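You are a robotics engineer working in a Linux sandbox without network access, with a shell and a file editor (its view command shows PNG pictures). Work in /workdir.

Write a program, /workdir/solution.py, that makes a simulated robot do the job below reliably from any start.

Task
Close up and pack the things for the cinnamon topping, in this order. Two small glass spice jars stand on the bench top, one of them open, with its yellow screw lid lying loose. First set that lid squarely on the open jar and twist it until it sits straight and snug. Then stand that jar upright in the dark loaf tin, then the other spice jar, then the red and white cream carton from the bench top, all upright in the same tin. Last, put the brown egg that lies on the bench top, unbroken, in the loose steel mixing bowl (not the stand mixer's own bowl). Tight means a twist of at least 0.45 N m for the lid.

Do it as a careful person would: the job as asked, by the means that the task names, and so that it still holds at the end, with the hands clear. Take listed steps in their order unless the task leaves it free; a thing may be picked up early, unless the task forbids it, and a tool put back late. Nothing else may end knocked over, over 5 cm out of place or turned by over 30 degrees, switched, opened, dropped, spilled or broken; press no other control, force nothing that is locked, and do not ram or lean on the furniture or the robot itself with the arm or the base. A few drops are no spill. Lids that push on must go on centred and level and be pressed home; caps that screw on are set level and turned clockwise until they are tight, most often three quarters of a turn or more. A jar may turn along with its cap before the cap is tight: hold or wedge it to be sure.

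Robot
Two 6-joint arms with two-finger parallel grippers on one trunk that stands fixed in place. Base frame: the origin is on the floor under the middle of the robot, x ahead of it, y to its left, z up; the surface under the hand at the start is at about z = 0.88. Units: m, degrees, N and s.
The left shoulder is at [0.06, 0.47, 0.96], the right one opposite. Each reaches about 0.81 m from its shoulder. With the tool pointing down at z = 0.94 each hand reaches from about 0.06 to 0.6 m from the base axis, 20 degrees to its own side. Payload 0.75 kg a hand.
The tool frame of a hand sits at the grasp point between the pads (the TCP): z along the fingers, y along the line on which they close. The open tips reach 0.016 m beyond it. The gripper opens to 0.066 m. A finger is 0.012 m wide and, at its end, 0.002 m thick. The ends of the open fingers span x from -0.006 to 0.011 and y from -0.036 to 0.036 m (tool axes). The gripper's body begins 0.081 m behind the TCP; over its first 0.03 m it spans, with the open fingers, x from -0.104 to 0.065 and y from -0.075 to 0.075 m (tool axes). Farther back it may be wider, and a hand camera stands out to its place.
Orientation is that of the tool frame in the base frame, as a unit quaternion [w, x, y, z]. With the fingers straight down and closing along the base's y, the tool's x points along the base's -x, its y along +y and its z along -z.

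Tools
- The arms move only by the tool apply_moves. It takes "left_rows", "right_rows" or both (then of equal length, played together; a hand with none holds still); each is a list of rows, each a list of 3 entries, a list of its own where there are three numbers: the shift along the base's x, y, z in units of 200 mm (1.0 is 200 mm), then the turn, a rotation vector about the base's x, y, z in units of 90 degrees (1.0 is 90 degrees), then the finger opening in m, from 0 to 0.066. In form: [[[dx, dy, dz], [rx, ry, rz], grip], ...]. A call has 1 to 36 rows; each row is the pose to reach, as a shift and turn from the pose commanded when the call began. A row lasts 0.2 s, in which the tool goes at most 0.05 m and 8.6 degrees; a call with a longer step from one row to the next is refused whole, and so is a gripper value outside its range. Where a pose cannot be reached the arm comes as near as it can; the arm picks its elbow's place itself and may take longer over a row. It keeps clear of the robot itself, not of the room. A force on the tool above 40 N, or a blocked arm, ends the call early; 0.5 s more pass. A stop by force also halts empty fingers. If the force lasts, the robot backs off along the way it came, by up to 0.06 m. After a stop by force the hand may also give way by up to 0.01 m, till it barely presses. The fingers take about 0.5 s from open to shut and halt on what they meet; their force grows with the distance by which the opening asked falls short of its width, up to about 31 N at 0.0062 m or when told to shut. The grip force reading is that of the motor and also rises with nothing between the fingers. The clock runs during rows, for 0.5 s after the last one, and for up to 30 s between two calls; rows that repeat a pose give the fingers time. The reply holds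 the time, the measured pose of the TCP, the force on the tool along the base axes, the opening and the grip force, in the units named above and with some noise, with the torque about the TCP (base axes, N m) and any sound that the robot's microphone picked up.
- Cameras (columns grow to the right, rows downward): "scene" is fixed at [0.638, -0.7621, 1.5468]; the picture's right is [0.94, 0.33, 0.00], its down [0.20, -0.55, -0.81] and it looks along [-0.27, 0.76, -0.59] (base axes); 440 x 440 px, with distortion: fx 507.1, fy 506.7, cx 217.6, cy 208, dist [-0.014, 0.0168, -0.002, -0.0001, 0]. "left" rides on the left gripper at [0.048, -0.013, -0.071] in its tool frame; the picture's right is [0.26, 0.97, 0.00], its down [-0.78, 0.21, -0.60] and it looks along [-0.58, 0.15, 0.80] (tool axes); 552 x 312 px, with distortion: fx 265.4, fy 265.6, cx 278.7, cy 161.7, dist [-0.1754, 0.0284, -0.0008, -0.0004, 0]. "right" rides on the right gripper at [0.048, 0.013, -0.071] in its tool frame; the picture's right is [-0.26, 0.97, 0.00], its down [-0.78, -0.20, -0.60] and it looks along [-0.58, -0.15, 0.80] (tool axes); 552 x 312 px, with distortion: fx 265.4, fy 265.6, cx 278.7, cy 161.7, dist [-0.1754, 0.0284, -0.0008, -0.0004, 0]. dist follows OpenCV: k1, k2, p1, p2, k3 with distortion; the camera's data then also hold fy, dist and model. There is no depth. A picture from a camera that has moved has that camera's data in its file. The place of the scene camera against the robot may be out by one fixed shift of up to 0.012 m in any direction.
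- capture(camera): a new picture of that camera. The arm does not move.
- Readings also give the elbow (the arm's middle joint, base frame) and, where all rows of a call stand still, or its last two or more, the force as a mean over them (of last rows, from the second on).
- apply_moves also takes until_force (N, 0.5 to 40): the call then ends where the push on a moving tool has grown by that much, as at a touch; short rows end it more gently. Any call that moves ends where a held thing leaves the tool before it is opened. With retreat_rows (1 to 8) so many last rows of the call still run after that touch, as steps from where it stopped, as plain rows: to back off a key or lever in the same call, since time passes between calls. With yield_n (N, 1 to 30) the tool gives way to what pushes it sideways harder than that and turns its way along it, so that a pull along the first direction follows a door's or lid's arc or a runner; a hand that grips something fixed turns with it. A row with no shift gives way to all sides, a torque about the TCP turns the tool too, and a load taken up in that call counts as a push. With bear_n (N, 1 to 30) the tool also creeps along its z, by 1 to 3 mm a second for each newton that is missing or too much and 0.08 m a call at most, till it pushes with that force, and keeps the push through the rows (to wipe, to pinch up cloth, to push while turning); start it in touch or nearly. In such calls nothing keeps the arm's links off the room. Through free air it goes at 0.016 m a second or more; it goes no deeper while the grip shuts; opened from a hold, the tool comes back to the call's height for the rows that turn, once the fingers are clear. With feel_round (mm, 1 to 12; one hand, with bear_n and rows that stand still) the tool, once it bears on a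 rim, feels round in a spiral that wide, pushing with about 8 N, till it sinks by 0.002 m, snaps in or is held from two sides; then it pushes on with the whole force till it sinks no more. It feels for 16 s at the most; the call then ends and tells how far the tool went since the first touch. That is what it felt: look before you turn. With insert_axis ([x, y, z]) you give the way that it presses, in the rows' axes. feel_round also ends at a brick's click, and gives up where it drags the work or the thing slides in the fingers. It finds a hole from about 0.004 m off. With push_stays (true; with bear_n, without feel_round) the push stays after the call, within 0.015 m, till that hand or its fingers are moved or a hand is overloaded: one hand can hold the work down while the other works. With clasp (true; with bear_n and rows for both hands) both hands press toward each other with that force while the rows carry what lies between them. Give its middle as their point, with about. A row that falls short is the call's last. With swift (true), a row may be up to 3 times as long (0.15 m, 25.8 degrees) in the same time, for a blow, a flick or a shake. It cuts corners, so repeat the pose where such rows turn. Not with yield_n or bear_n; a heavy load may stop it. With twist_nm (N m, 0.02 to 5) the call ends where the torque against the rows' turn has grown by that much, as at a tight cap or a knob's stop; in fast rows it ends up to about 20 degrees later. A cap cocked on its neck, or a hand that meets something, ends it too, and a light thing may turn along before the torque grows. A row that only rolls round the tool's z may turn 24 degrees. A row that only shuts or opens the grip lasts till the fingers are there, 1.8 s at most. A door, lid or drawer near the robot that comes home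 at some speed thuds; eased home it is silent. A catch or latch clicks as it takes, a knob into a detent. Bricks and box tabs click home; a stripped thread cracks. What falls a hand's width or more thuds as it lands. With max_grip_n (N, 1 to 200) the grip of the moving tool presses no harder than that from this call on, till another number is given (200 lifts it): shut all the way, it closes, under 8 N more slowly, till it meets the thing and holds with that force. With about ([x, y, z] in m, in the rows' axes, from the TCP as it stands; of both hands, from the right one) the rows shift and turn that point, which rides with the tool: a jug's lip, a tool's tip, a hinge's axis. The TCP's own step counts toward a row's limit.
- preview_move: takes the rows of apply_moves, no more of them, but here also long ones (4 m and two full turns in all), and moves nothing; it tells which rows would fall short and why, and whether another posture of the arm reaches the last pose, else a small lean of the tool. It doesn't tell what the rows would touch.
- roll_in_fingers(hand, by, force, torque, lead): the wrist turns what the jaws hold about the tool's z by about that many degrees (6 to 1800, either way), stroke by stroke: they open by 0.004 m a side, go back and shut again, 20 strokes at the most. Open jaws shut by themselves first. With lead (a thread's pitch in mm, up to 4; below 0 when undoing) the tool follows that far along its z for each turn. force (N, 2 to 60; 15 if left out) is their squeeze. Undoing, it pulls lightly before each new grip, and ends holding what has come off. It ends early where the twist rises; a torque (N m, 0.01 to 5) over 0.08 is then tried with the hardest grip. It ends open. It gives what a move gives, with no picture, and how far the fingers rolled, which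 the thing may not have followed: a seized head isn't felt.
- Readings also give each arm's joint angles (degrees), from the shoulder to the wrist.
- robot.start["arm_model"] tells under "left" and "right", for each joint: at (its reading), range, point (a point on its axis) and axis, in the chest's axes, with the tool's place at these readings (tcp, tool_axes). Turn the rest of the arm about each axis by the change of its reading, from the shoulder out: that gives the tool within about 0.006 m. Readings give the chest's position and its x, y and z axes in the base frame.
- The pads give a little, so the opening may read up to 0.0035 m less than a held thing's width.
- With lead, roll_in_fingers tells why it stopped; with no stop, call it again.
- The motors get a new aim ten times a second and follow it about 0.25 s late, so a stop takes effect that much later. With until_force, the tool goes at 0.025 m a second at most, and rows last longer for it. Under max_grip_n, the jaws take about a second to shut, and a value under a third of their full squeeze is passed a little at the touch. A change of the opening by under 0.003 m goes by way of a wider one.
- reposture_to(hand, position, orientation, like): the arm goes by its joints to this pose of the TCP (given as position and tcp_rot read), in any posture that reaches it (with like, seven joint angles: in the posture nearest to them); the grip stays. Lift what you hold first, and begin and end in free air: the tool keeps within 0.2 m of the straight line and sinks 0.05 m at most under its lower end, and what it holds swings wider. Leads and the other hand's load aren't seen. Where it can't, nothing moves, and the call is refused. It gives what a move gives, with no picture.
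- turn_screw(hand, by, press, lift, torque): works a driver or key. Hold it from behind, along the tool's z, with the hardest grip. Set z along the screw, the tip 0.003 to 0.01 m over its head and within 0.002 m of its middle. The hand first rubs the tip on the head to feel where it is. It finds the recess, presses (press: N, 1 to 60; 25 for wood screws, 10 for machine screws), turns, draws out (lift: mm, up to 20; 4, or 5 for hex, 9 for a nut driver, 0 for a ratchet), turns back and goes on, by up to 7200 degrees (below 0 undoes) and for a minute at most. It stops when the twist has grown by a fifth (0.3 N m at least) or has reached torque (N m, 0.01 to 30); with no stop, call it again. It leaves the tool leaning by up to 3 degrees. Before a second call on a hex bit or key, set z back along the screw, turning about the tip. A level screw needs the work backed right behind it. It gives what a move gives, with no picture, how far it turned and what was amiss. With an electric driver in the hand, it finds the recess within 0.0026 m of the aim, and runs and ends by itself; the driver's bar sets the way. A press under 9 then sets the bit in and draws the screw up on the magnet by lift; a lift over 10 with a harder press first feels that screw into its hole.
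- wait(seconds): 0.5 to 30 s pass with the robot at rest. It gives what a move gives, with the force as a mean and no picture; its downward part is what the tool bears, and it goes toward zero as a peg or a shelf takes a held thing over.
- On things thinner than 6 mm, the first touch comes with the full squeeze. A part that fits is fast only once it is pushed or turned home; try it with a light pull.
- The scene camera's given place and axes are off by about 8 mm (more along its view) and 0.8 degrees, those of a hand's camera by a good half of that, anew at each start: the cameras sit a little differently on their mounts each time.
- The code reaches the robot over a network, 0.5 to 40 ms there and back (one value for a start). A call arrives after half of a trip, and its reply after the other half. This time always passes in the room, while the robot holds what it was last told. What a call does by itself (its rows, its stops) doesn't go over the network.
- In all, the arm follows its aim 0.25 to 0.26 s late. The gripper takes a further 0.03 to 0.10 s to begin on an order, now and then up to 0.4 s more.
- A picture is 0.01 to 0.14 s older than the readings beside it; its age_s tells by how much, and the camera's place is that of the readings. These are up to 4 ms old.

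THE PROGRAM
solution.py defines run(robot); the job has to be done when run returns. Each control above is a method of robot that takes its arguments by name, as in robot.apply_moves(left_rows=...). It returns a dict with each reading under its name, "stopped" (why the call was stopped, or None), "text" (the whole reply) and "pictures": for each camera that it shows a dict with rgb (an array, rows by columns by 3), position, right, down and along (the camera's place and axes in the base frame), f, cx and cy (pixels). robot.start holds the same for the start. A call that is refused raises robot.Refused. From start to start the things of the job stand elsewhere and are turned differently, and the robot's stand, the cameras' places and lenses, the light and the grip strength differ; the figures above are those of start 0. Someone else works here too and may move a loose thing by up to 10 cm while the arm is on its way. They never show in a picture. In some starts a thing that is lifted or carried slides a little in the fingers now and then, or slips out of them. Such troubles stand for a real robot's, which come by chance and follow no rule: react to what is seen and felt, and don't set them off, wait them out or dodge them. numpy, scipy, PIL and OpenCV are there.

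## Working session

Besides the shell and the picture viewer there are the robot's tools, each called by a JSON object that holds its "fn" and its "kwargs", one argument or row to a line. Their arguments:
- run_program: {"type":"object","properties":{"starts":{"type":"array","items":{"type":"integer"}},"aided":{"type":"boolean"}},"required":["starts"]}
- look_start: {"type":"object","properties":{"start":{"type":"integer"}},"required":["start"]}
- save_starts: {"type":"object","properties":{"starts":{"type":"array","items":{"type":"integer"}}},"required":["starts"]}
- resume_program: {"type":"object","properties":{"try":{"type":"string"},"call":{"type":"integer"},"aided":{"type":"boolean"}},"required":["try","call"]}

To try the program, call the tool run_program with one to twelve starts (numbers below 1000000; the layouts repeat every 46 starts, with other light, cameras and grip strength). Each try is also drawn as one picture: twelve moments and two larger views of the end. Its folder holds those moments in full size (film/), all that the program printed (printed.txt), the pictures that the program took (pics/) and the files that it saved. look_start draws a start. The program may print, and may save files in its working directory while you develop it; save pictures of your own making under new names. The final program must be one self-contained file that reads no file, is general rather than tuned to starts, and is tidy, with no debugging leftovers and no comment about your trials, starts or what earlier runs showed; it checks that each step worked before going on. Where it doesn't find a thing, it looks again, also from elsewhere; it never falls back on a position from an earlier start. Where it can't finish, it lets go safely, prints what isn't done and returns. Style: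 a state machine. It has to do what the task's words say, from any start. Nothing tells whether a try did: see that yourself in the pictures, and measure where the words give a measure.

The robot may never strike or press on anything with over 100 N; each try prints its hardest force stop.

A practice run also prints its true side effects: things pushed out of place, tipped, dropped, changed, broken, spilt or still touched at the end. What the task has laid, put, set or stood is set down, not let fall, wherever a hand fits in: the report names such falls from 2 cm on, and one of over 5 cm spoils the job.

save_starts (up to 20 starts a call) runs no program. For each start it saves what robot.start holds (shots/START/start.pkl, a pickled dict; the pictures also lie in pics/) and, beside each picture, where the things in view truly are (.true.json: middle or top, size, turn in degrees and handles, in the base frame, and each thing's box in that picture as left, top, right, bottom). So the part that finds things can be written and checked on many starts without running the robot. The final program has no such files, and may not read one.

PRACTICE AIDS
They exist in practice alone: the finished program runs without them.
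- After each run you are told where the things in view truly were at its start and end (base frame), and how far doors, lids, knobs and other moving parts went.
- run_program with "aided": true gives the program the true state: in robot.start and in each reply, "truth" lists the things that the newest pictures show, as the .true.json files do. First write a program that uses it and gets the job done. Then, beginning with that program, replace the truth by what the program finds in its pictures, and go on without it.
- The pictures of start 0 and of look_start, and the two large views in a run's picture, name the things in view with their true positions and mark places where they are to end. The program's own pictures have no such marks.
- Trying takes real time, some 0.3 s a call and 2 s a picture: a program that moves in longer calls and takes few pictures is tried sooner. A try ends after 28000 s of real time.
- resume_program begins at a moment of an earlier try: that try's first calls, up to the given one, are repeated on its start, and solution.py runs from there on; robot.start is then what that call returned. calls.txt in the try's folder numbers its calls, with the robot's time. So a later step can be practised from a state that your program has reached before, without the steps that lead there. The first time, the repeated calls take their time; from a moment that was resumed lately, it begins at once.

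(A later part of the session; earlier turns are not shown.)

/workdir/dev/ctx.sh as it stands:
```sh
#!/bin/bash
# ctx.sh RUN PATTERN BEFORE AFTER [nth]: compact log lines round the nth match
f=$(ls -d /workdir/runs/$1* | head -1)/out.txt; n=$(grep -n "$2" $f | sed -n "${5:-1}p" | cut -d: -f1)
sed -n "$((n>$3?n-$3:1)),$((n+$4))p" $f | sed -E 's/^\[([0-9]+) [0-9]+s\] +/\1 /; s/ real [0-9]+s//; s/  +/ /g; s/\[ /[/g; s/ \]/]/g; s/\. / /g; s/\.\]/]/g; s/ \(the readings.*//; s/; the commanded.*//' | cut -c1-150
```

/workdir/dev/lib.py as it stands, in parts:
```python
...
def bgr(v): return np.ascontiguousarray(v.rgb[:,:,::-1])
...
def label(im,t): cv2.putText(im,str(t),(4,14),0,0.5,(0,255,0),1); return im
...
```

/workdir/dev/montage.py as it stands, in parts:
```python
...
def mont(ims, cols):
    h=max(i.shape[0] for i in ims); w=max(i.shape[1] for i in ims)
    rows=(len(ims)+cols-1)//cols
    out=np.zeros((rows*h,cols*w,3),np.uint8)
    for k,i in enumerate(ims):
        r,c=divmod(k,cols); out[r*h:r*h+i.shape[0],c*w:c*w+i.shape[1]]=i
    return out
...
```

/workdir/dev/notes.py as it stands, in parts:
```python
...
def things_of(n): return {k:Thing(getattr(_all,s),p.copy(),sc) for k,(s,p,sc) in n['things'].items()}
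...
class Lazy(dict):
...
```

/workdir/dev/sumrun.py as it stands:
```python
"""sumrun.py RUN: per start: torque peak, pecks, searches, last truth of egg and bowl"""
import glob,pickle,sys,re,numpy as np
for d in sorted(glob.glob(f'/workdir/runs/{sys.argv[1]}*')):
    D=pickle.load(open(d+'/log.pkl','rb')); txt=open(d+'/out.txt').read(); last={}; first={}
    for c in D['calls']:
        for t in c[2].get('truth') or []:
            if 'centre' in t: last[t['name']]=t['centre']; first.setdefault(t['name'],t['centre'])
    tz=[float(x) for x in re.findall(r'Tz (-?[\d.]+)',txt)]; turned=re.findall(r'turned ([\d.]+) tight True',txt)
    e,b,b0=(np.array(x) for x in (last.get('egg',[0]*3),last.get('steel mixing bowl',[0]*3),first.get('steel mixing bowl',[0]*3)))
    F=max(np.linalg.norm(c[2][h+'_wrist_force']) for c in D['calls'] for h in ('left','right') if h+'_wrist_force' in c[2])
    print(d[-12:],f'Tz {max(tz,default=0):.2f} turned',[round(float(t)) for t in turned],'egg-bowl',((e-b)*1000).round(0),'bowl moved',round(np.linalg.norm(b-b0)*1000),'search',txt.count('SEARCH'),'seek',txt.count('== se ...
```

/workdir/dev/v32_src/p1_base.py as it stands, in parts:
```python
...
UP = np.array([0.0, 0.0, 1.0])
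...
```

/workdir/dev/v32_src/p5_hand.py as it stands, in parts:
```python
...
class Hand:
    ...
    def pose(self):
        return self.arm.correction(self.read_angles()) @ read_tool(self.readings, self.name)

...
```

{"fn": "run_program", "kwargs": {
  "starts": [4620,4621,4622,4623,4624,4626,4627,4628,4629,4630,4631,4633]
}}

```text
start 4620: the program ran to its end; ended at 485 s after 271 calls; force stops 0; side effects: none; picture: runs/033_start4620/film.png
truly, at the start (base frame, m): spice jar middle [0.313, -0.238, 0.93], turned 137.0 degrees; tin top [0.44, 0.05, 0.884], turned -90.0 degrees; spice jar middle [0.313, 0.291, 0.93], turned -90.0 degrees; single cream carton middle [0.428, 0.304, 0.946], turned -151.0 degrees; egg middle [0.43, -0.311, 0.899], turned 22.0 degrees; lid middle [0.313, 0.291, 0.974], turned -90.0 degrees; lid middle [0.428, 0.304, 1.011], turned -151.0 degrees; lid middle [0.31, -0.07, 0.889], turned -90.0 degrees; loaf tin middle [0.44, 0.05, 0.915], turned -90.0 degrees; stand mixer beater middle [0.7, 0.54, 1.011], turned to 0.0 degrees (shut 0.0, open 180.0); mixer bowl middle [0.7, 0.522, 0.996], turned -90.0 degrees; raw bun middle [0.62, 0.315, 0.905]; steel mixing bowl middle [0.662, -0.136, 0.927], turned 178.0 degrees
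truly, at the end (base frame, m): spice jar middle [0.445, -0.02, 0.934], turned 152.0 degrees; tin top [0.44, 0.05, 0.884], turned -90.0 degrees; spice jar middle [0.443, 0.043, 0.934], turned -104.0 degrees; single cream carton middle [0.441, 0.117, 0.95], turned 179.0 degrees; lid middle [0.441, 0.117, 1.015], turned 179.0 degrees; lid middle [0.443, 0.043, 0.978], turned -104.0 degrees; lid middle [0.445, -0.02, 0.979], turned 10.0 degrees; baking tray middle [0.384, -0.703, 0.893], turned -82.0 degrees; stiff baking liner middle [0.384, -0.703, 0.882], turned -82.0 degrees; raw bun middle [0.62, 0.315, 0.905]
truly, parts that move: stand mixer beater turns from 0 (shut) to 180 (open) degrees: 0 at the start, 0 to 0 on the way, 0 at the end; top steel cabinet drawer slides from 0 (shut) to 475 (open) mm: 0 at the start, 0 to 0 on the way, 0 at the end; second steel cabinet drawer slides from 0 (shut) to 475 (open) mm: 0 at the start, 0 to 0 on the way, 0 at the end; stand mixer head turns from 0 (shut) to 50 (open) degrees: -0 at the start, -0 to -0 on the way, -0 at the end
Setback in slide: the right arm was stopped: stopped in row 3 (right hand): the held thing left the tool; the commanded pose is now the measured one
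The job is done.

start 4621: the program ran to its end; ended at 492 s after 285 calls; force stops 0; side effects: none; picture: runs/033_start4621/film.png
truly, at the start (base frame, m): spice jar middle [0.404, -0.217, 0.93], turned 108.0 degrees; spice jar middle [0.346, 0.233, 0.93], turned -72.0 degrees; single cream carton middle [0.473, 0.347, 0.946], turned -79.0 degrees; egg middle [0.363, -0.422, 0.899], turned -50.0 degrees; lid middle [0.473, 0.347, 1.011], turned -79.0 degrees; lid middle [0.36, -0.12, 0.889], turned -90.0 degrees; lid middle [0.346, 0.233, 0.974], turned -72.0 degrees; loaf tin middle [0.49, 0.0, 0.915], turned -90.0 degrees
truly, at the end (base frame, m): spice jar middle [0.495, -0.069, 0.934], turned 120.0 degrees; spice jar middle [0.493, -0.01, 0.934], turned -88.0 degrees; single cream carton middle [0.492, 0.061, 0.95], turned -76.0 degrees; lid middle [0.492, 0.061, 1.015], turned -76.0 degrees; lid middle [0.495, -0.069, 0.979], turned -70.0 degrees
truly, parts that move: top steel cabinet drawer slides from 0 (shut) to 475 (open) mm: 0 at the start, 0 to 0 on the way, 0 at the end; second steel cabinet drawer slides from 0 (shut) to 475 (open) mm: 0 at the start, 0 to 0 on the way, 0 at the end; stand mixer beater turns from 0 (shut) to 180 (open) degrees: 0 at the start, 0 to 0 on the way, 0 at the end; stand mixer head turns from 0 (shut) to 50 (open) degrees: -0 at the start, -0 to -0 on the way, -0 at the end; microwave power dial turns from 0 (shut) to 180 (open) degrees: 180 at the start, 180 to 180 on the way, 180 at the end; microwave timer dial turns from 0 (shut) to 300 (open) degrees: 0 at the start, 0 to 0 on the way, 0 at the end; dry goods cupboard door turns from 0 (shut) to 108 (open) degrees: 0 at the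 start, 0 to 0 on the way, 0 at the end; dial turns from 0 (shut) to 355 (open) degrees: 0 at the start, 0 to 0 on the way, 0 at the end
Setback in set_down: the lid does not come to rest in its place
The job is done.

start 4622: the program ran to its end; ended at 418 s after 217 calls; force stops 0; side effects: none; picture: runs/033_start4622/film.png
truly, at the start (base frame, m): spice jar middle [0.336, -0.136, 0.93], turned -113.0 degrees; tin top [0.49, 0.05, 0.884], turned -90.0 degrees; spice jar middle [0.373, 0.314, 0.93], turned 95.0 degrees; single cream carton middle [0.497, 0.236, 0.946], turned -78.0 degrees; egg middle [0.454, -0.359, 0.899], turned -40.0 degrees; lid middle [0.36, -0.07, 0.889], turned -90.0 degrees; lid middle [0.497, 0.236, 1.011], turned -78.0 degrees; lid middle [0.373, 0.314, 0.974], turned 95.0 degrees; loaf tin middle [0.49, 0.05, 0.915], turned -90.0 degrees; steel mixing bowl middle [0.647, -0.252, 0.927], turned 173.0 degrees
truly, at the end (base frame, m): spice jar middle [0.489, -0.03, 0.934], turned -132.0 degrees; spice jar middle [0.493, 0.041, 0.934], turned 81.0 degrees; single cream carton middle [0.492, 0.117, 0.95], turned -91.0 degrees; lid middle [0.492, 0.117, 1.015], turned -91.0 degrees; lid middle [0.493, 0.041, 0.978], turned 81.0 degrees; lid middle [0.489, -0.03, 0.979], turned 38.0 degrees
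truly, parts that move: top steel cabinet drawer slides from 0 (shut) to 475 (open) mm: 0 at the start, 0 to 0 on the way, 0 at the end; second steel cabinet drawer slides from 0 (shut) to 475 (open) mm: 0 at the start, 0 to 0 on the way, 0 at the end; right bench fridge door turns from 0 (shut) to 105 (open) degrees: 0 at the start, 0 to 0 on the way, 0 at the end; stand mixer beater turns from 0 (shut) to 180 (open) degrees: 0 at the start, 0 to 0 on the way, 0 at the end; stand mixer head turns from 0 (shut) to 50 (open) degrees: -0 at the start, -0 to -0 on the way, -0 at the end; dry goods cupboard door turns from 0 (shut) to 108 (open) degrees: 0 at the start, 0 to 0 on the way, 0 at the end; dial turns from 0 (shut) to 355 (open) degrees: 0 at the start, 0 to 0 on the way, 0 at the end
The job is done.

start 4623: the program ran to its end; ended at 483 s after 266 calls; force stops 0; side effects: none; picture: runs/033_start4623/film.png
truly, at the start (base frame, m): spice jar middle [0.414, -0.184, 0.93], turned 166.0 degrees; tin top [0.49, 0.05, 0.884], turned -90.0 degrees; spice jar middle [0.366, 0.134, 0.93], turned -66.0 degrees; single cream carton middle [0.477, 0.255, 0.946], turned -89.0 degrees; egg middle [0.466, -0.267, 0.9], turned 143.0 degrees; lid middle [0.36, -0.07, 0.889], turned -90.0 degrees; lid middle [0.477, 0.255, 1.011], turned -89.0 degrees; lid middle [0.366, 0.134, 0.974], turned -66.0 degrees; loaf tin middle [0.49, 0.05, 0.915], turned -90.0 degrees
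truly, at the end (base frame, m): spice jar middle [0.491, -0.024, 0.934], turned -180.0 degrees; spice jar middle [0.492, 0.043, 0.934], turned -66.0 degrees; single cream carton middle [0.492, 0.112, 0.95], turned -87.0 degrees; lid middle [0.492, 0.112, 1.015], turned -87.0 degrees; lid middle [0.492, 0.043, 0.978], turned -66.0 degrees
truly, parts that move: top steel cabinet drawer slides from 0 (shut) to 475 (open) mm: 0 at the start, 0 to 0 on the way, 0 at the end; second steel cabinet drawer slides from 0 (shut) to 475 (open) mm: 0 at the start, 0 to 0 on the way, 0 at the end; stand mixer beater turns from 0 (shut) to 180 (open) degrees: 0 at the start, 0 to 0 on the way, 0 at the end; stand mixer head turns from 0 (shut) to 50 (open) degrees: -0 at the start, -0 to -0 on the way, -0 at the end
The job is done.

start 4624: the program ran to its end; ended at 502 s after 286 calls; force stops 0; side effects: none; picture: runs/033_start4624/film.png
truly, at the start (base frame, m): spice jar middle [0.345, -0.228, 0.93], turned -38.0 degrees; tin top [0.44, 0.0, 0.884], turned -90.0 degrees; spice jar middle [0.28, 0.081, 0.93], turned 126.0 degrees; single cream carton middle [0.381, 0.256, 0.946], turned -167.0 degrees; egg middle [0.438, -0.415, 0.899], turned -97.0 degrees; lid middle [0.381, 0.256, 1.011], turned -167.0 degrees; lid middle [0.31, -0.12, 0.889], turned -90.0 degrees; lid middle [0.28, 0.081, 0.974], turned 126.0 degrees; loaf tin middle [0.44, 0.0, 0.915], turned -90.0 degrees; stand mixer beater middle [0.7, 0.49, 1.011], turned to 0.0 degrees (shut 0.0, open 180.0); steel mixing bowl middle [0.653, -0.241, 0.927], turned 103.0 degrees; mixer bowl middle [0.7, 0.472, 0.996], turned -90.0 degrees; microwave power dial middle [0.646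, 0.741, 1.074], turned to 180.0 degrees (shut 0.0, open 180.0)
truly, at the end (base frame, m): spice jar middle [0.442, -0.068, 0.934], turned -47.0 degrees; tin top [0.44, 0.0, 0.884], turned -90.0 degrees; spice jar middle [0.44, -0.009, 0.934], turned 141.0 degrees; single cream carton middle [0.439, 0.064, 0.95], turned 180.0 degrees; egg middle [0.644, -0.24, 0.904], turned -65.0 degrees; lid middle [0.439, 0.064, 1.015], turned 180.0 degrees; lid middle [0.442, -0.068, 0.979], turned 1.0 degrees; lid middle [0.44, -0.009, 0.978], turned 141.0 degrees
truly, parts that move: stand mixer beater turns from 0 (shut) to 180 (open) degrees: 0 at the start, 0 to 0 on the way, 0 at the end; microwave power dial turns from 0 (shut) to 180 (open) degrees: 180 at the start, 180 to 180 on the way, 180 at the end; top steel cabinet drawer slides from 0 (shut) to 475 (open) mm: 0 at the start, 0 to 0 on the way, 0 at the end; second steel cabinet drawer slides from 0 (shut) to 475 (open) mm: 0 at the start, 0 to 0 on the way, 0 at the end; dry goods cupboard door turns from 0 (shut) to 108 (open) degrees: 0 at the start, 0 to 0 on the way, 0 at the end
Setback in set_down: the lid does not come to rest in its place
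The job is done.

start 4626: the program ran to its end; ended at 446 s after 243 calls; force stops 0; side effects: none; picture: runs/033_start4626/film.png
truly, at the start (base frame, m): spice jar middle [0.481, -0.205, 0.93], turned -152.0 degrees; tin top [0.49, 0.05, 0.884], turned -90.0 degrees; spice jar middle [0.368, 0.077, 0.93], turned -111.0 degrees; single cream carton middle [0.511, 0.335, 0.946], turned 169.0 degrees; egg middle [0.455, -0.314, 0.9], turned -160.0 degrees; lid middle [0.511, 0.335, 1.011], turned 169.0 degrees; lid middle [0.36, -0.07, 0.889], turned -90.0 degrees; lid middle [0.368, 0.077, 0.974], turned -111.0 degrees; loaf tin middle [0.49, 0.05, 0.915], turned -90.0 degrees; steel mixing bowl middle [0.669, -0.234, 0.927], turned -76.0 degrees
truly, at the end (base frame, m): spice jar middle [0.491, -0.031, 0.934], turned -172.0 degrees; spice jar middle [0.492, 0.04, 0.934], turned -113.0 degrees; single cream carton middle [0.489, 0.117, 0.95], turned 89.0 degrees; lid middle [0.489, 0.117, 1.015], turned 89.0 degrees; lid middle [0.492, 0.04, 0.978], turned -113.0 degrees; lid middle [0.491, -0.031, 0.979], turned -23.0 degrees
truly, parts that move: top steel cabinet drawer slides from 0 (shut) to 475 (open) mm: 0 at the start, 0 to 0 on the way, 0 at the end; second steel cabinet drawer slides from 0 (shut) to 475 (open) mm: 0 at the start, 0 to 0 on the way, 0 at the end; stand mixer beater turns from 0 (shut) to 180 (open) degrees: 0 at the start, 0 to 0 on the way, 0 at the end; stand mixer head turns from 0 (shut) to 50 (open) degrees: -0 at the start, -0 to -0 on the way, -0 at the end
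The job is done.

start 4627: the program ran to its end; ended at 521 s after 280 calls; force stops 0; side effects: none; picture: runs/033_start4627/film.png
truly, at the start (base frame, m): spice jar middle [0.537, -0.158, 0.93], turned -108.0 degrees; tin top [0.54, 0.05, 0.884], turned -90.0 degrees; spice jar middle [0.425, 0.1, 0.93], turned -156.0 degrees; single cream carton middle [0.469, 0.25, 0.946], turned -17.0 degrees; egg middle [0.502, -0.39, 0.899], turned -57.0 degrees; lid middle [0.425, 0.1, 0.974], turned -156.0 degrees; lid middle [0.469, 0.25, 1.011], turned -17.0 degrees; lid middle [0.41, -0.07, 0.889], turned -90.0 degrees; baking tray middle [0.484, -0.703, 0.893], turned -82.0 degrees; stiff baking liner middle [0.484, -0.703, 0.882], turned -82.0 degrees; loaf tin middle [0.54, 0.05, 0.915], turned -90.0 degrees; raw dough twist middle [0.503, -0.828, 0.894]
truly, at the end (base frame, m): spice jar middle [0.545, -0.02, 0.934], turned -110.0 degrees; spice jar middle [0.538, 0.053, 0.934], turned -171.0 degrees; single cream carton middle [0.541, 0.117, 0.95], turned 2.0 degrees; lid middle [0.541, 0.117, 1.015], turned 2.0 degrees
truly, parts that move: top steel cabinet drawer slides from 0 (shut) to 475 (open) mm: 0 at the start, 0 to 0 on the way, 0 at the end; second steel cabinet drawer slides from 0 (shut) to 475 (open) mm: 0 at the start, 0 to 0 on the way, 0 at the end; stand mixer beater turns from 0 (shut) to 180 (open) degrees: 0 at the start, 0 to 0 on the way, 0 at the end; dry goods cupboard door turns from 0 (shut) to 108 (open) degrees: 0 at the start, 0 to 0 on the way, 0 at the end
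The job is done.

start 4628: the program ran to its end; ended at 498 s after 265 calls; force stops 0; side effects: none; picture: runs/033_start4628/film.png
truly, at the start (base frame, m): spice jar middle [0.551, -0.223, 0.93], turned -38.0 degrees; tin top [0.54, 0.0, 0.884], turned -90.0 degrees; spice jar middle [0.383, 0.149, 0.93], turned -56.0 degrees; single cream carton middle [0.41, 0.254, 0.946], turned -83.0 degrees; egg middle [0.473, -0.349, 0.9], turned -129.0 degrees; lid middle [0.41, 0.254, 1.011], turned -83.0 degrees; lid middle [0.383, 0.149, 0.974], turned -56.0 degrees; baking tray middle [0.484, -0.753, 0.893], turned -82.0 degrees; stiff baking liner middle [0.484, -0.753, 0.882], turned -82.0 degrees; raw dough twist middle [0.503, -0.878, 0.894]
truly, at the end (base frame, m): spice jar middle [0.542, -0.072, 0.934], turned -65.0 degrees; spice jar middle [0.543, 0.001, 0.934], turned -70.0 degrees; single cream carton middle [0.544, 0.067, 0.95], turned -90.0 degrees; lid middle [0.544, 0.067, 1.015], turned -90.0 degrees
truly, parts that move: top steel cabinet drawer slides from 0 (shut) to 475 (open) mm: 0 at the start, 0 to 0 on the way, 0 at the end; second steel cabinet drawer slides from 0 (shut) to 475 (open) mm: 0 at the start, 0 to 0 on the way, 0 at the end; stand mixer beater turns from 0 (shut) to 180 (open) degrees: 0 at the start, 0 to 0 on the way, 0 at the end
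The job is done.

start 4629: the program ran to its end; ended at 620 s after 335 calls; force stops 0; side effects: none; picture: runs/033_start4629/film.png
truly, at the start (base frame, m): spice jar middle [0.317, -0.292, 0.93], turned 179.0 degrees; tin top [0.44, 0.0, 0.884], turned -90.0 degrees; spice jar middle [0.299, 0.222, 0.93], turned 139.0 degrees; single cream carton middle [0.427, 0.285, 0.946], turned 1.0 degrees; egg middle [0.384, -0.339, 0.899], turned 18.0 degrees; bowl top [0.65, -0.145, 0.884], turned 0.0 degrees; lid middle [0.299, 0.222, 0.974], turned 139.0 degrees; lid middle [0.427, 0.285, 1.011], turned 1.0 degrees; lid middle [0.31, -0.12, 0.889], turned -90.0 degrees; loaf tin middle [0.44, 0.0, 0.915], turned -90.0 degrees; raw bun middle [0.616, 0.08, 0.902]
truly, at the end (base frame, m): spice jar middle [0.444, -0.069, 0.934], turned -159.0 degrees; tin top [0.44, 0.0, 0.884], turned -90.0 degrees; spice jar middle [0.444, -0.008, 0.934], turned 124.0 degrees; single cream carton middle [0.446, 0.064, 0.95], turned 2.0 degrees; egg middle [0.655, -0.172, 0.903], turned 103.0 degrees; bowl top [0.648, -0.144, 0.884], turned 1.0 degrees; lid middle [0.446, 0.064, 1.015], turned 2.0 degrees; lid middle [0.444, -0.069, 0.979], turned 21.0 degrees
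truly, parts that move: second steel cabinet drawer slides from 0 (shut) to 475 (open) mm: 0 at the start, 0 to 0 on the way, 0 at the end; top steel cabinet drawer slides from 0 (shut) to 475 (open) mm: 0 at the start, 0 to 0 on the way, 0 at the end; stand mixer beater turns from 0 (shut) to 180 (open) degrees: 0 at the start, 0 to 0 on the way, 0 at the end; stand mixer head turns from 0 (shut) to 50 (open) degrees: -0 at the start, -0 to -0 on the way, -0 at the end; stand mixer speed dial turns from 0 (shut) to 120 (open) degrees: 0 at the start, 0 to 0 on the way, 0 at the end
Setback in carry: the open jar is not where it was
The job is done.

start 4630: the program ran to its end; ended at 494 s after 267 calls; force stops 0; side effects: none; picture: runs/033_start4630/film.png
truly, at the start (base frame, m): spice jar middle [0.359, -0.202, 0.93], turned -128.0 degrees; tin top [0.49, 0.05, 0.884], turned -90.0 degrees; spice jar middle [0.364, 0.201, 0.93], turned -121.0 degrees; single cream carton middle [0.516, 0.337, 0.946], turned -79.0 degrees; egg middle [0.491, -0.371, 0.9], turned 98.0 degrees; lid middle [0.364, 0.201, 0.974], turned -121.0 degrees; lid middle [0.36, -0.07, 0.889], turned -90.0 degrees; loaf tin middle [0.49, 0.05, 0.915], turned -90.0 degrees; lid middle [0.516, 0.337, 1.011], turned -79.0 degrees
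truly, at the end (base frame, m): spice jar middle [0.493, -0.024, 0.934], turned -136.0 degrees; spice jar middle [0.494, 0.041, 0.934], turned -121.0 degrees; single cream carton middle [0.495, 0.115, 0.95], turned -91.0 degrees; lid middle [0.495, 0.115, 1.015], turned -91.0 degrees
truly, parts that move: top steel cabinet drawer slides from 0 (shut) to 475 (open) mm: 0 at the start, 0 to 0 on the way, 0 at the end; second steel cabinet drawer slides from 0 (shut) to 475 (open) mm: 0 at the start, 0 to 0 on the way, 0 at the end; stand mixer beater turns from 0 (shut) to 180 (open) degrees: 0 at the start, 0 to 0 on the way, 0 at the end; stand mixer head turns from 0 (shut) to 50 (open) degrees: -0 at the start, -0 to -0 on the way, -0 at the end; dial turns from 0 (shut) to 355 (open) degrees: 0 at the start, 0 to 0 on the way, 0 at the end; dry goods cupboard door turns from 0 (shut) to 108 (open) degrees: 0 at the start, 0 to 0 on the way, 0 at the end
Setback in carry: the open jar has slid in the fingers
The job is done.

start 4631: the program ran to its end; ended at 511 s after 283 calls; force stops 0; side effects: none; picture: runs/033_start4631/film.png
truly, at the start (base frame, m): spice jar middle [0.369, -0.184, 0.93], turned -31.0 degrees; tin top [0.49, 0.0, 0.884], turned -90.0 degrees; spice jar middle [0.333, 0.09, 0.93], turned -68.0 degrees; single cream carton middle [0.498, 0.343, 0.946], turned -97.0 degrees; egg middle [0.472, -0.436, 0.9], turned 121.0 degrees; lid middle [0.498, 0.343, 1.011], turned -97.0 degrees; lid middle [0.36, -0.12, 0.889], turned -90.0 degrees; lid middle [0.333, 0.09, 0.974], turned -68.0 degrees; loaf tin middle [0.49, 0.0, 0.915], turned -90.0 degrees
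truly, at the end (base frame, m): spice jar middle [0.493, -0.068, 0.934], turned -45.0 degrees; spice jar middle [0.493, -0.004, 0.934], turned -53.0 degrees; single cream carton middle [0.493, 0.064, 0.95], turned -89.0 degrees; egg middle [0.694, -0.148, 0.904], turned 156.0 degrees; lid middle [0.493, 0.064, 1.015], turned -89.0 degrees; lid middle [0.493, -0.068, 0.979], turned -79.0 degrees
truly, parts that move: top steel cabinet drawer slides from 0 (shut) to 475 (open) mm: 0 at the start, 0 to 0 on the way, 0 at the end; second steel cabinet drawer slides from 0 (shut) to 475 (open) mm: 0 at the start, 0 to 0 on the way, 0 at the end; stand mixer beater turns from 0 (shut) to 180 (open) degrees: 0 at the start, 0 to 0 on the way, 0 at the end; stand mixer head turns from 0 (shut) to 50 (open) degrees: -0 at the start, -0 to -0 on the way, -0 at the end; microwave timer dial turns from 0 (shut) to 300 (open) degrees: 0 at the start, 0 to 0 on the way, 0 at the end; microwave power dial turns from 0 (shut) to 180 (open) degrees: 180 at the start, 180 to 180 on the way, 180 at the end; stand mixer speed dial turns from 0 (shut) to 120 (open) degrees: 0 at the start, 0 to 0 on the way, 0 at the end; dry goods cupboard door turns from 0 (shut) to 108 (open) degrees: 0 at the start, 0 to 0 on the way, 0 at the end
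The job is done.

start 4633: the program ran to its end; ended at 460 s after 251 calls; force stops 0; side effects: none; picture: runs/033_start4633/film.png
truly, at the start (base frame, m): spice jar middle [0.33, -0.06, 0.93], turned 179.0 degrees; tin top [0.44, 0.0, 0.884], turned -90.0 degrees; spice jar middle [0.309, 0.227, 0.93], turned -13.0 degrees; single cream carton middle [0.307, 0.309, 0.946], turned -91.0 degrees; egg middle [0.463, -0.251, 0.899], turned 19.0 degrees; lid middle [0.309, 0.227, 0.974], turned -13.0 degrees; lid middle [0.307, 0.309, 1.011], turned -91.0 degrees; lid middle [0.31, -0.12, 0.889], turned -90.0 degrees; loaf tin middle [0.44, 0.0, 0.915], turned -90.0 degrees; raw bun middle [0.616, 0.08, 0.902]
truly, at the end (base frame, m): spice jar middle [0.442, -0.071, 0.934], turned 161.0 degrees; tin top [0.44, 0.0, 0.884], turned -90.0 degrees; spice jar middle [0.442, -0.009, 0.934], turned -88.0 degrees; single cream carton middle [0.439, 0.064, 0.95], turned -90.0 degrees; lid middle [0.439, 0.064, 1.015], turned -90.0 degrees; lid middle [0.442, -0.071, 0.979], turned -35.0 degrees
truly, parts that move: top steel cabinet drawer slides from 0 (shut) to 475 (open) mm: 0 at the start, 0 to 0 on the way, 0 at the end; second steel cabinet drawer slides from 0 (shut) to 475 (open) mm: 0 at the start, 0 to 0 on the way, 0 at the end; stand mixer beater turns from 0 (shut) to 180 (open) degrees: 0 at the start, 0 to 0 on the way, 0 at the end; right bench fridge door turns from 0 (shut) to 105 (open) degrees: 0 at the start, 0 to 0 on the way, 0 at the end
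The job is done.
```

```bash
cd /workdir && python3 dev/sumrun.py 033 | sed 's/egg-bowl.*search/search/'; bash dev/ctx.sh 033_start4629 "Setback" 36 40; cat > dev/endpics.py <<'F'
"""endpics.py RUN: the last picture of the right hand and the one of the left, per start"""
from notes import *
ims=[]
for d in sorted(glob.glob(f'/workdir/runs/{sys.argv[1]}*')):
    V=Lazy(os.path.basename(d)); C=V.D['calls']; T=things_of(V.D['notes'][-1]); b=T['bowl'].pose[:3,3]+.04*UP
    cs=[k+1 for k,c in enumerate(C) if c[0]=='capture' and c[1]['camera']=='right'][-8:]
    k=max(i for i,l in enumerate(open(d+'/out.txt')) if '== carry_egg' in l); L=open(d+'/out.txt').readlines()[k:]; after=int([l for l in L if '== review' in l][0].split()[0][1:])
    v=V[[k+1 for k,c in enumerate(C) if c[0]=='capture' and k+1>after][0]]
    ims.append(label(cv2.resize((255*(bgr(v)/255)**.7).astype(np.uint8),None,fx=.55,fy=.55),d.split('start')[1]))
cv2.imwrite('/workdir/m1.png',mont(ims,4))
F
cd dev && python3 endpics.py 033
```

```text
33_start4620 Tz 0.71 turned [258] search 0 seek 0 picks oloJcbbeb F 31
33_start4621 Tz 0.71 turned [268] search 0 seek 0 picks olloJce F 34
33_start4622 Tz 0.73 turned [260] search 1 seek 0 picks loJce F 30
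33_start4623 Tz 0.72 turned [257] search 0 seek 0 picks oloJcbeb F 34
33_start4624 Tz 0.73 turned [261] search 0 seek 0 picks olloJce F 37
33_start4626 Tz 0.69 turned [260] search 0 seek 0 picks oloJcbe F 30
33_start4627 Tz 0.74 turned [258] search 0 seek 0 picks ooloJcbeb F 35
33_start4628 Tz 0.71 turned [265] search 0 seek 0 picks oloJcbeb F 32
33_start4629 Tz 0.69 turned [265] search 4 seek 0 picks olloJcbbebb F 32
33_start4630 Tz 0.70 turned [257] search 0 seek 0 picks ooloJcbeb F 31
33_start4631 Tz 0.73 turned [258] search 0 seek 0 picks oloJcbeb F 37
33_start4633 Tz 0.72 turned [268] search 0 seek 0 picks oloJcbe F 35
57 r [0.3048 -0.0298 0.9681] err [-0.9 -0.3 -2.6] 0.2 F [-8 -16 -6] w 0.0424 
58 load open jar [58] w 0.0424 slid(tool) [-0.3 0.2 -0.4] [0 0.4 0] [0.3038 -0.0305 0.9158] tilt1 s0.63 sank -0
59 == set_down open jar
60 r [0.3068 -0.0298 0.9538] err [1 -0 1.5] 0.2 F [0 3 6] w 0.0424 
61 r [0.3074 -0.0278 0.9369] err [1.6 2 5.6] 0.9 F [8 9 15] w 0.0424 press 
62 r [0.3082 -0.0261 0.937] err [2.4 3.7 10.7] 1.8 F [7 9 16] w 0.0424 press 
64 grip r 0.0564 w 0.0564 0.1 [0.3081 -0.0257 0.9373] 
65 r [0.3084 -0.0244 1.0139] err [0.3 1.3 1.6] 0.4 F [-1 -0 -9] w 0.0564 
65 == review open jar
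67 l [0.2689 0.3802 1.1714] err [-1.1 0.3 1.4] 0.8 F [1 3 -5] w 0.0659 
68 r [0.2696 -0.38 1.1704] err [-0.4 0.1 0.4] 0.6 F [9 1 8] w 0.0564 
70 sight open jar [66] d [2.9 4.1 0.3] [0.3079 -0.0259 0.8824] tilt0 s0.55 
70 track open jar [66] d [0 0 -0] 0.56 wide [0 0 -0] 0.55
70 == choose open jar
70 == find_neck lid
71 r [0.3083 -0.0275 1.0177] err [0.4 -1.6 -0.8] 0.3 F [1 2 6] w 0.0594 
72 sight open jar [72] d [-0.3 -0.3 -0.2] [0.3077 -0.0261 0.8822] tilt0 s0.58 
72 == pick lid
72 plan right cost 7.3 lean 0 h 0.022 q [53 20 93 0 67 8] goal [0.3079 -0.0259 0.9714]
73 r [0.3225 -0.1228 0.9639] err [1.2 0.6 -0.1] 0.4 F [-1 -1 4] w 0.0594 
74 sight lid [74] d [-0.3 -0.4 0] [0.321 -0.1238 0.8821] tilt0 s0.70 
75 r [0.3215 -0.1239 0.9169] err [0.5 -0.1 0.8] 0.2 F [2 2 6] w 0.0594 
76 r [0.3204 -0.1231 0.9032] err [-0.7 0.7 -0.9] 0.5 F [2 3 6] w 0.0594 
77 grip r 0.0 w 0.0375 32.2 [0.3198 -0.1239 0.9021] 
78 r [0.3208 -0.1234 1.0287] err [-0.5 0.1 1.3] 0.2 F [0 -1 -8] w 0.0375 
78 == carry lid
79 load lid [79] w 0.0375 slid(tool) [0.5 0.1 -0.8] [-0 1 -0] [0.3211 -0.1231 1.0095] tilt1 s0.65 sank -1
80 stays open jar False [79, 80] 0.40 mark 0.0
80 SEARCH open jar
81 l [0.4139 0.2461 1.1738] err [1.5 -1.2 -1.1] 0.5 F [-16 6 -13] w 0.0659 
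83 l [0.2331 0.151 1.1631] err [-0.8 0.9 1.1] 0.5 F [7 -9 8] w 0.0659 
85 l [0.1983 0.0238 1.1493] err [0.3 -0.1 -1.2] 0.3 F [-2 17 -12] w 0.0659 
87 l [0.2694 0.3801 1.1704] err [-0.6 0.2 0.3] 0.5 F [8 2 8] w 0.0659 
88 track open jar [82, 84, 86] d [-4 -1 -1] 0.68 wide [-4 -0 1] 0.64
88 stays open jar True [82, 84, 86] 0.68 mark 0.84
88 sight open jar [82, 84, 86] d [-3.6 -0.9 -1.2] [0.304 -0.027 0.881] tilt0 s0.66 
88 !! Setback in carry: the open jar is not where it was
88 == recover lid
88 == carry lid
89 load lid [89] w 0.0375 slid(tool) [-0 -0 -0.2] [-0 1.2 -0] [0.3215 -0.1223 1.0152] tilt1 s0.66 sank -0
91 r [0.3094 -0.1801 1.0349] err [-1.1 0.6 0.7] 0.3 F [10 12 5] w 0.0375 
92 load lid [92] w 0.0375 slid(tool) [-0.1 -0.1 -0.1] [0 0.5 0] [0.31 -0.1793 1.016] tilt1 s0.65 sank -0
93 track egg [92] d [1 -1 -3] 0.44 wide [-1 0 -0] 0.40
93 == set_down lid
94 r [0.3111 -0.1819 0.9298] err [0.8 -1.2 -1.1] 0.5 F [2 2 6] w 0.0375 
95 r [0.3096 -0.18 0.9189] err [-0.8 0.8 -0.1] 0.1 F [3 2 7] w 0.0375 
96 r [0.311 -0.1798 0.9018] err [0.7 1 3.9] 0.3 F [0 2 16] w 0.0375 press 
97 r [0.3115 -0.1796 0.9015] err [1.2 1.2 8.5] 0.8 F [0 -1 23] w 0.0375 press 
99 grip r 0.0515 w 0.0513 0.1 [0.3108 -0.1801 0.9014] 
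100 r [0.3111 -0.1799 0.9773] err [0.2 0.3 0.8] 0.4 F [1 0 -8] w 0.0513 
100 == review lid
102 r [0.2699 -0.3815 1.1701] err [-0.1 -1.5 0.1] 0.2 F [1 -0 -7] w 0.0513 
104 sight lid [101, 104] d [0.5 0.9 0.7] [0.3115 -0.1791 0.8827] tilt0 s0.75 
104 track lid [101, 104] d [0 0 -1] 0.76 wide [0 0 -1] 0.75
104 == choose lid
104 == find_neck lid
105 r [0.3041 -0.0264 1.0125] err [0 0.6 -4.5] 0.4 F [-10 -17 -6] w 0.0594 
106 sight open jar [106] d [3.9 0.9 1.5] [0.3079 -0.0261 0.8826] tilt0 s0.57 
106 == pick lid
106 plan right cost 7.0 lean 0 h 0.022 q [49 11 106 0 63 4] goal [0.304 -0.027 0.97]
107 r [0.3124 -0.1795 0.9678] err [0.9 -0.4 3.1] 0.5 F [-3 -1 3] w 0.0594 
108 sight lid [108] d [0.1 -0.1 -0.3] [0.3116 -0.1791 0.8824] tilt0 s0.77 
109 r [0.3115 -0.179 0.9641] err [-0.1 0.1 -0.3] 0.2 F [1 1 4] w 0.0594 
110 r [0.3118 -0.1779 0.9171] err [0.2 1.3 0.7] 0.6 F [2 1 5] w 0.0594 
111 r [0.3117 -0.1801 0.9039] err [0.1 -1 -0.5] 0.2 F [1 1 6] w 0.0594 
112 grip r 0.0 w 0.0375 32.1 [0.3119 -0.1801 0.9035] 
113 r [0.3108 -0.1783 1.0275] err [-0.7 0.7 1.5] 0.5 F [-0 -0 -8] w 0.0375 
113 == carry lid
114 load lid [114] w 0.0375 slid(tool) [-0.1 -0 -0.4] [-0 1.9 0] [0.3111 -0.1781 1.0068] tilt2 s0.67 sank -0
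116 r [0.3079 -0.0272 1.0251] err [0.3 -0.2 -2.4] 0.7 F [-12 -21 -10] w 0.0375 
117 load lid [117] w 0.0375 slid(tool) [-0.1 0.5 0.1] [0 -0.2 0] [0.3079 -0.0262 1.0043] tilt1 s0.52 sank 0
118 track open jar [117, 118] d [-0 0 -0] 0.49 wide [-1 0 1] 0.44
118 == set_down lid
119 r [0.3078 -0.0274 1.013] err [-0.1 -0.1 2.6] 0.6 F [13 23 7] w 0.0375 
120 r [0.3076 -0.0272 1.0092] err [-0.3 0.1 -1.2] 0.4 F [-12 -21 -7] w 0.0375 
121 r [0.3077 -0.0268 1.0108] err [-0.2 0.5 0.5] 0.2 F [13 21 5] w 0.0375 
122 r [0.3081 -0.028 1.0041] err [0.2 -0.7 8.8] 1.0 F [10 19 10] w 0.0375 press 
```

View /workdir/m1.png

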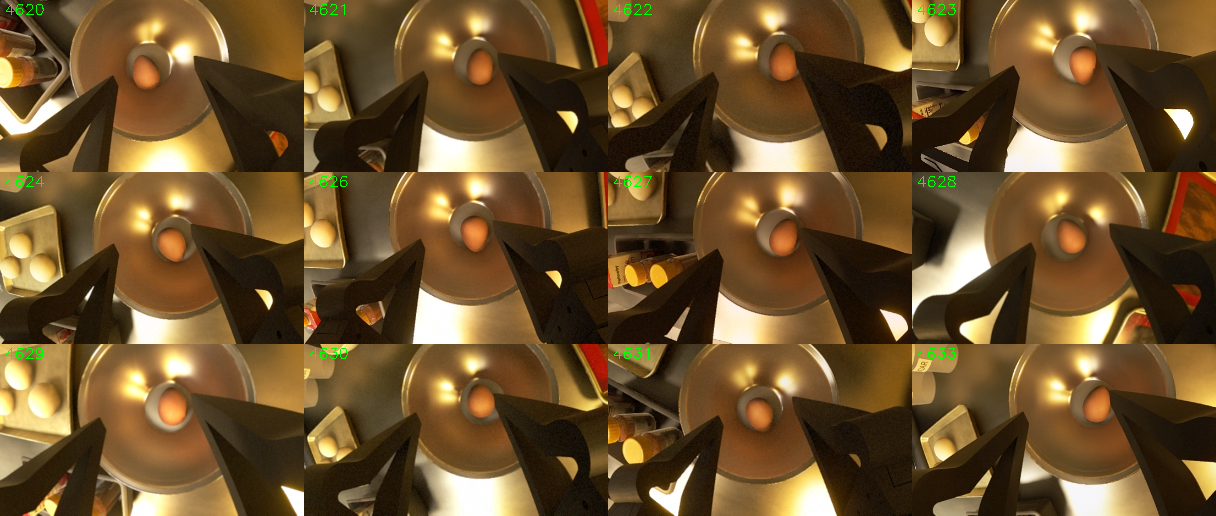

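```bash
cd /workdir && n=$(grep -n "== pick bowl" runs/033_start4629/out.txt | head -1 | cut -d: -f1); sed -n "$n,\$p" runs/033_start4629/out.txt | grep -v "^\[[0-9 s]*\]  *[lr] \[" | sed -E 's/^\[([0-9]+) [0-9]+s\] +/\1 /; s/ real [0-9]+s//; s/  +/ /g; s/\[ /[/g; s/ \]/]/g; s/\. / /g' | cut -c1-140 | head -80; bash dev/ctx.sh 033_start4620 "Setback" 10 22
```

```text
264 == pick bowl
264 plan right cost 5.6 lean 36 h 0.088 q [23 33 67 -6 45 47.] goal [0.6216 -0.1965 0.8801]
266 sight bowl [266] d [2.4 0.1 3.5] [0.6643 -0.1519 0.8836] tilt0 s0.38 NOT SEEN
266 SEARCH bowl
273 track bowl [271, 273] d [3 0 -0.] 0.62 wide [4 1 -1.] 0.56
273 stays bowl True [271, 273] 0.62 mark 0.0
273 sight bowl [271, 273] d [3 0.1 -0.2] [0.6649 -0.1519 0.8798] tilt0 s0.57 
273 == choose bowl
273 == pick bowl
273 plan right cost 5.7 lean 36 h 0.088 q [31 33 67 11 46 -55.] goal [0.6118 -0.1798 0.8798]
275 sight bowl [275] d [-3.6 -1 4.2] [0.6613 -0.1529 0.8841] tilt0 s0.48 
279 grip r 0.0 w 0.0043 11.8 [0.5759 -0.1279 0.9713] 
279 == slide bowl
282 grip r 0.0183 w 0.0181 0.0 [0.5253 -0.1551 0.9712] 
283 == review bowl
287 sight bowl [287] d [0.2 -1.1 0.9] [0.612 -0.1809 0.8807] tilt0 s0.64 
287 track bowl [287] d [-1 -1 1.] 0.68 wide [0 0 -0.] 0.65
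287 == choose bowl
287 == pick egg
287 plan right cost 1.0 lean 0 h 0.025 q [21 7 112 -0 62 -66.] goal None
289 sight egg [289] d [0.7 -0.4 0.] [0.3941 -0.3436 0.8833] tilt0 s0.56 
293 grip r 0.0 w 0.041 9.0 [0.3931 -0.3405 0.9068] 
294 == carry_egg egg
295 load egg [295] w 0.041 slid(tool) [0.1 0.9 0.2] [-0 -0 0.] [0.3922 -0.343 0.8995] tilt0 s0.66 sank 0
298 load egg [298] w 0.041 slid(tool) [-0.4 0 0.2] [0 -1.6 -0.] [0.6088 -0.1817 1.0132] tilt24 s0.47 sank 0
299 track bowl [298, 299] d [-1 2 3.] 0.54 wide [-1 3 2.] 0.51
304 grip r 0.055 w 0.0551 0.1 [0.604 -0.1862 0.914] 
305 == review egg
309 sight egg [306] d [2.6 -3.7 -0.8] [0.6146 -0.1846 0.8839] tilt0 s0.48 
309 track bowl [309] d [-3 0 3.] 0.58 wide [-1 2 1.] 0.54
309 == choose egg
309 == pick bowl
309 plan right cost 2.5 lean 36 h 0.088 q [22 21 86 -6 38 46.] goal [0.6619 -0.152 0.8801]
311 sight bowl [311] d [2.9 3.5 0.3] [0.6149 -0.1774 0.881] tilt0 s0.34 NOT SEEN
311 SEARCH bowl
322 track bowl [316, 318, 320, 322] d [0 3 2.] 0.58 wide [0 3 2.] 0.55
322 stays bowl True [316, 318, 320, 322] 0.58 mark 0.0
322 sight bowl [316, 318, 320, 322] d [0.7 3.1 1.6] [0.6127 -0.1777 0.8823] tilt0 s0.55 
322 == choose bowl
322 == pick bowl
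322 plan right cost 2.5 lean 36 h 0.088 q [23 21 85 -7 38 47.] goal [0.6619 -0.152 0.8801]
324 sight bowl [324] d [1.1 0.2 1.2] [0.6138 -0.1775 0.8835] tilt0 s0.45 
327 grip r 0.0 w 0.0049 13.4 [0.5931 -0.263 0.9723] 
327 == slide bowl
330 grip r 0.0189 w 0.0189 0.0 [0.6406 -0.2376 0.9723] 
331 == review bowl
335 track bowl [332, 334, 335] d [-6 -3 3.] 0.61 wide [-5 -3 3.] 0.60
335 == choose bowl
335 !! The job is done.
206 r [0.5613 -0.1288 1.0048] err [-1.9 1.2 -2.7] 0.4 F [-3 -3 3] w 0.0304 
207 sight bowl [207] d [-2.2 0.2 0.6] [0.6676 -0.1325 0.8794] tilt0 s0.56 
208 r [0.5605 -0.1305 1.0066] err [-0.4 -0.7 -1.5] 0.5 F [-1 -2 -10] w 0.0304 
209 r [0.578 -0.1157 0.98] err [1.3 -1.4 2.8] 0.5 F [-19 -12 -3] w 0.0304 
210 r [0.583 -0.107 0.9675] err [1.3 2.5 0.1] 0.8 F [-20 -13 -4] w 0.0304 
211 r [0.5814 -0.1108 0.9696] err [-0.3 -1.3 2.2] 0.5 F [23 15 3] w 0.0304 
212 r [0.5815 -0.1095 0.9678] err [-0.1 0 0.4] 0.2 F [-10 -7 2] w 0.0304 
213 grip r 0.0 w 0.0133 12.1 [0.5805 -0.1089 0.9622] 
213 == slide bowl
214 r [0.571 -0.1131 0.9651] err [53.8 32.3 3] 0.4 F [-19 -12 1] w 0.0039 stopped in row 3 (right hand): the held thing left the tool
214 !! Setback in slide: the right arm was stopped: stopped in row 3 (right hand): the held thing left the tool
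214 == recover bowl
216 grip r 0.0179 w 0.0179 0.1 [0.5734 -0.1127 0.9679] 
217 r [0.5764 -0.1113 1.0511] err [3 1.4 8.3] 0.9 F [-23 -14 -10] w 0.0179 
217 == review bowl
219 r [0.2709 -0.3793 1.1715] err [0.9 0.7 1.5] 0.4 F [6 4 8] w 0.0179 
221 sight bowl [221] d [1 3.6 1.1] [0.6612 -0.1326 0.88] tilt0 s0.66 
221 track bowl [221] d [-2 -2 1] 0.68 wide [-2 -1 1] 0.65
221 == choose bowl
221 == pick bowl
221 plan right cost 6.6 lean 36 h 0.088 q [33 34 65 9 47 -52] goal [0.5872 -0.1447 0.88]
222 r [0.5541 -0.1298 1.0058] err [0.1 0 -2.6] 0.3 F [-2 -2 4] w 0.0299 
223 sight bowl [223] d [-1.6 1.2 -0.6] [0.6596 -0.1314 0.8794] tilt0 s0.55 
224 r [0.5692 -0.1142 0.9777] err [0.8 -1.1 0.8] 0.4 F [-18 -12 -3] w 0.0299 
225 r [0.5736 -0.1085 0.9674] err [0.1 -0.2 0.2] 0.5 F [-18 -13 -2] w 0.0299 
226 grip r 0.0 w 0.0043 13.1 [0.5733 -0.1067 0.968] 
226 == slide bowl
227 r [0.5004 -0.1187 0.9684] err [-0.5 1.3 0.4] 0.2 F [18 12 0] w 0.0043 
229 grip r 0.0183 w 0.0183 0.0 [0.5003 -0.1187 0.9686] 
230 r [0.4788 -0.1405 1.0118] err [-0.3 -1.5 2.8] 0.2 F [11 10 -1] w 0.0183 
230 == review bowl
232 r [0.2696 -0.3803 1.1678] err [-0.4 -0.3 -2.2] 0.2 F [7 4 7] w 0.0183 
234 sight bowl [234] d [-3.6 -0.4 2.4] [0.5836 -0.145 0.8825] tilt0 s0.65 
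```

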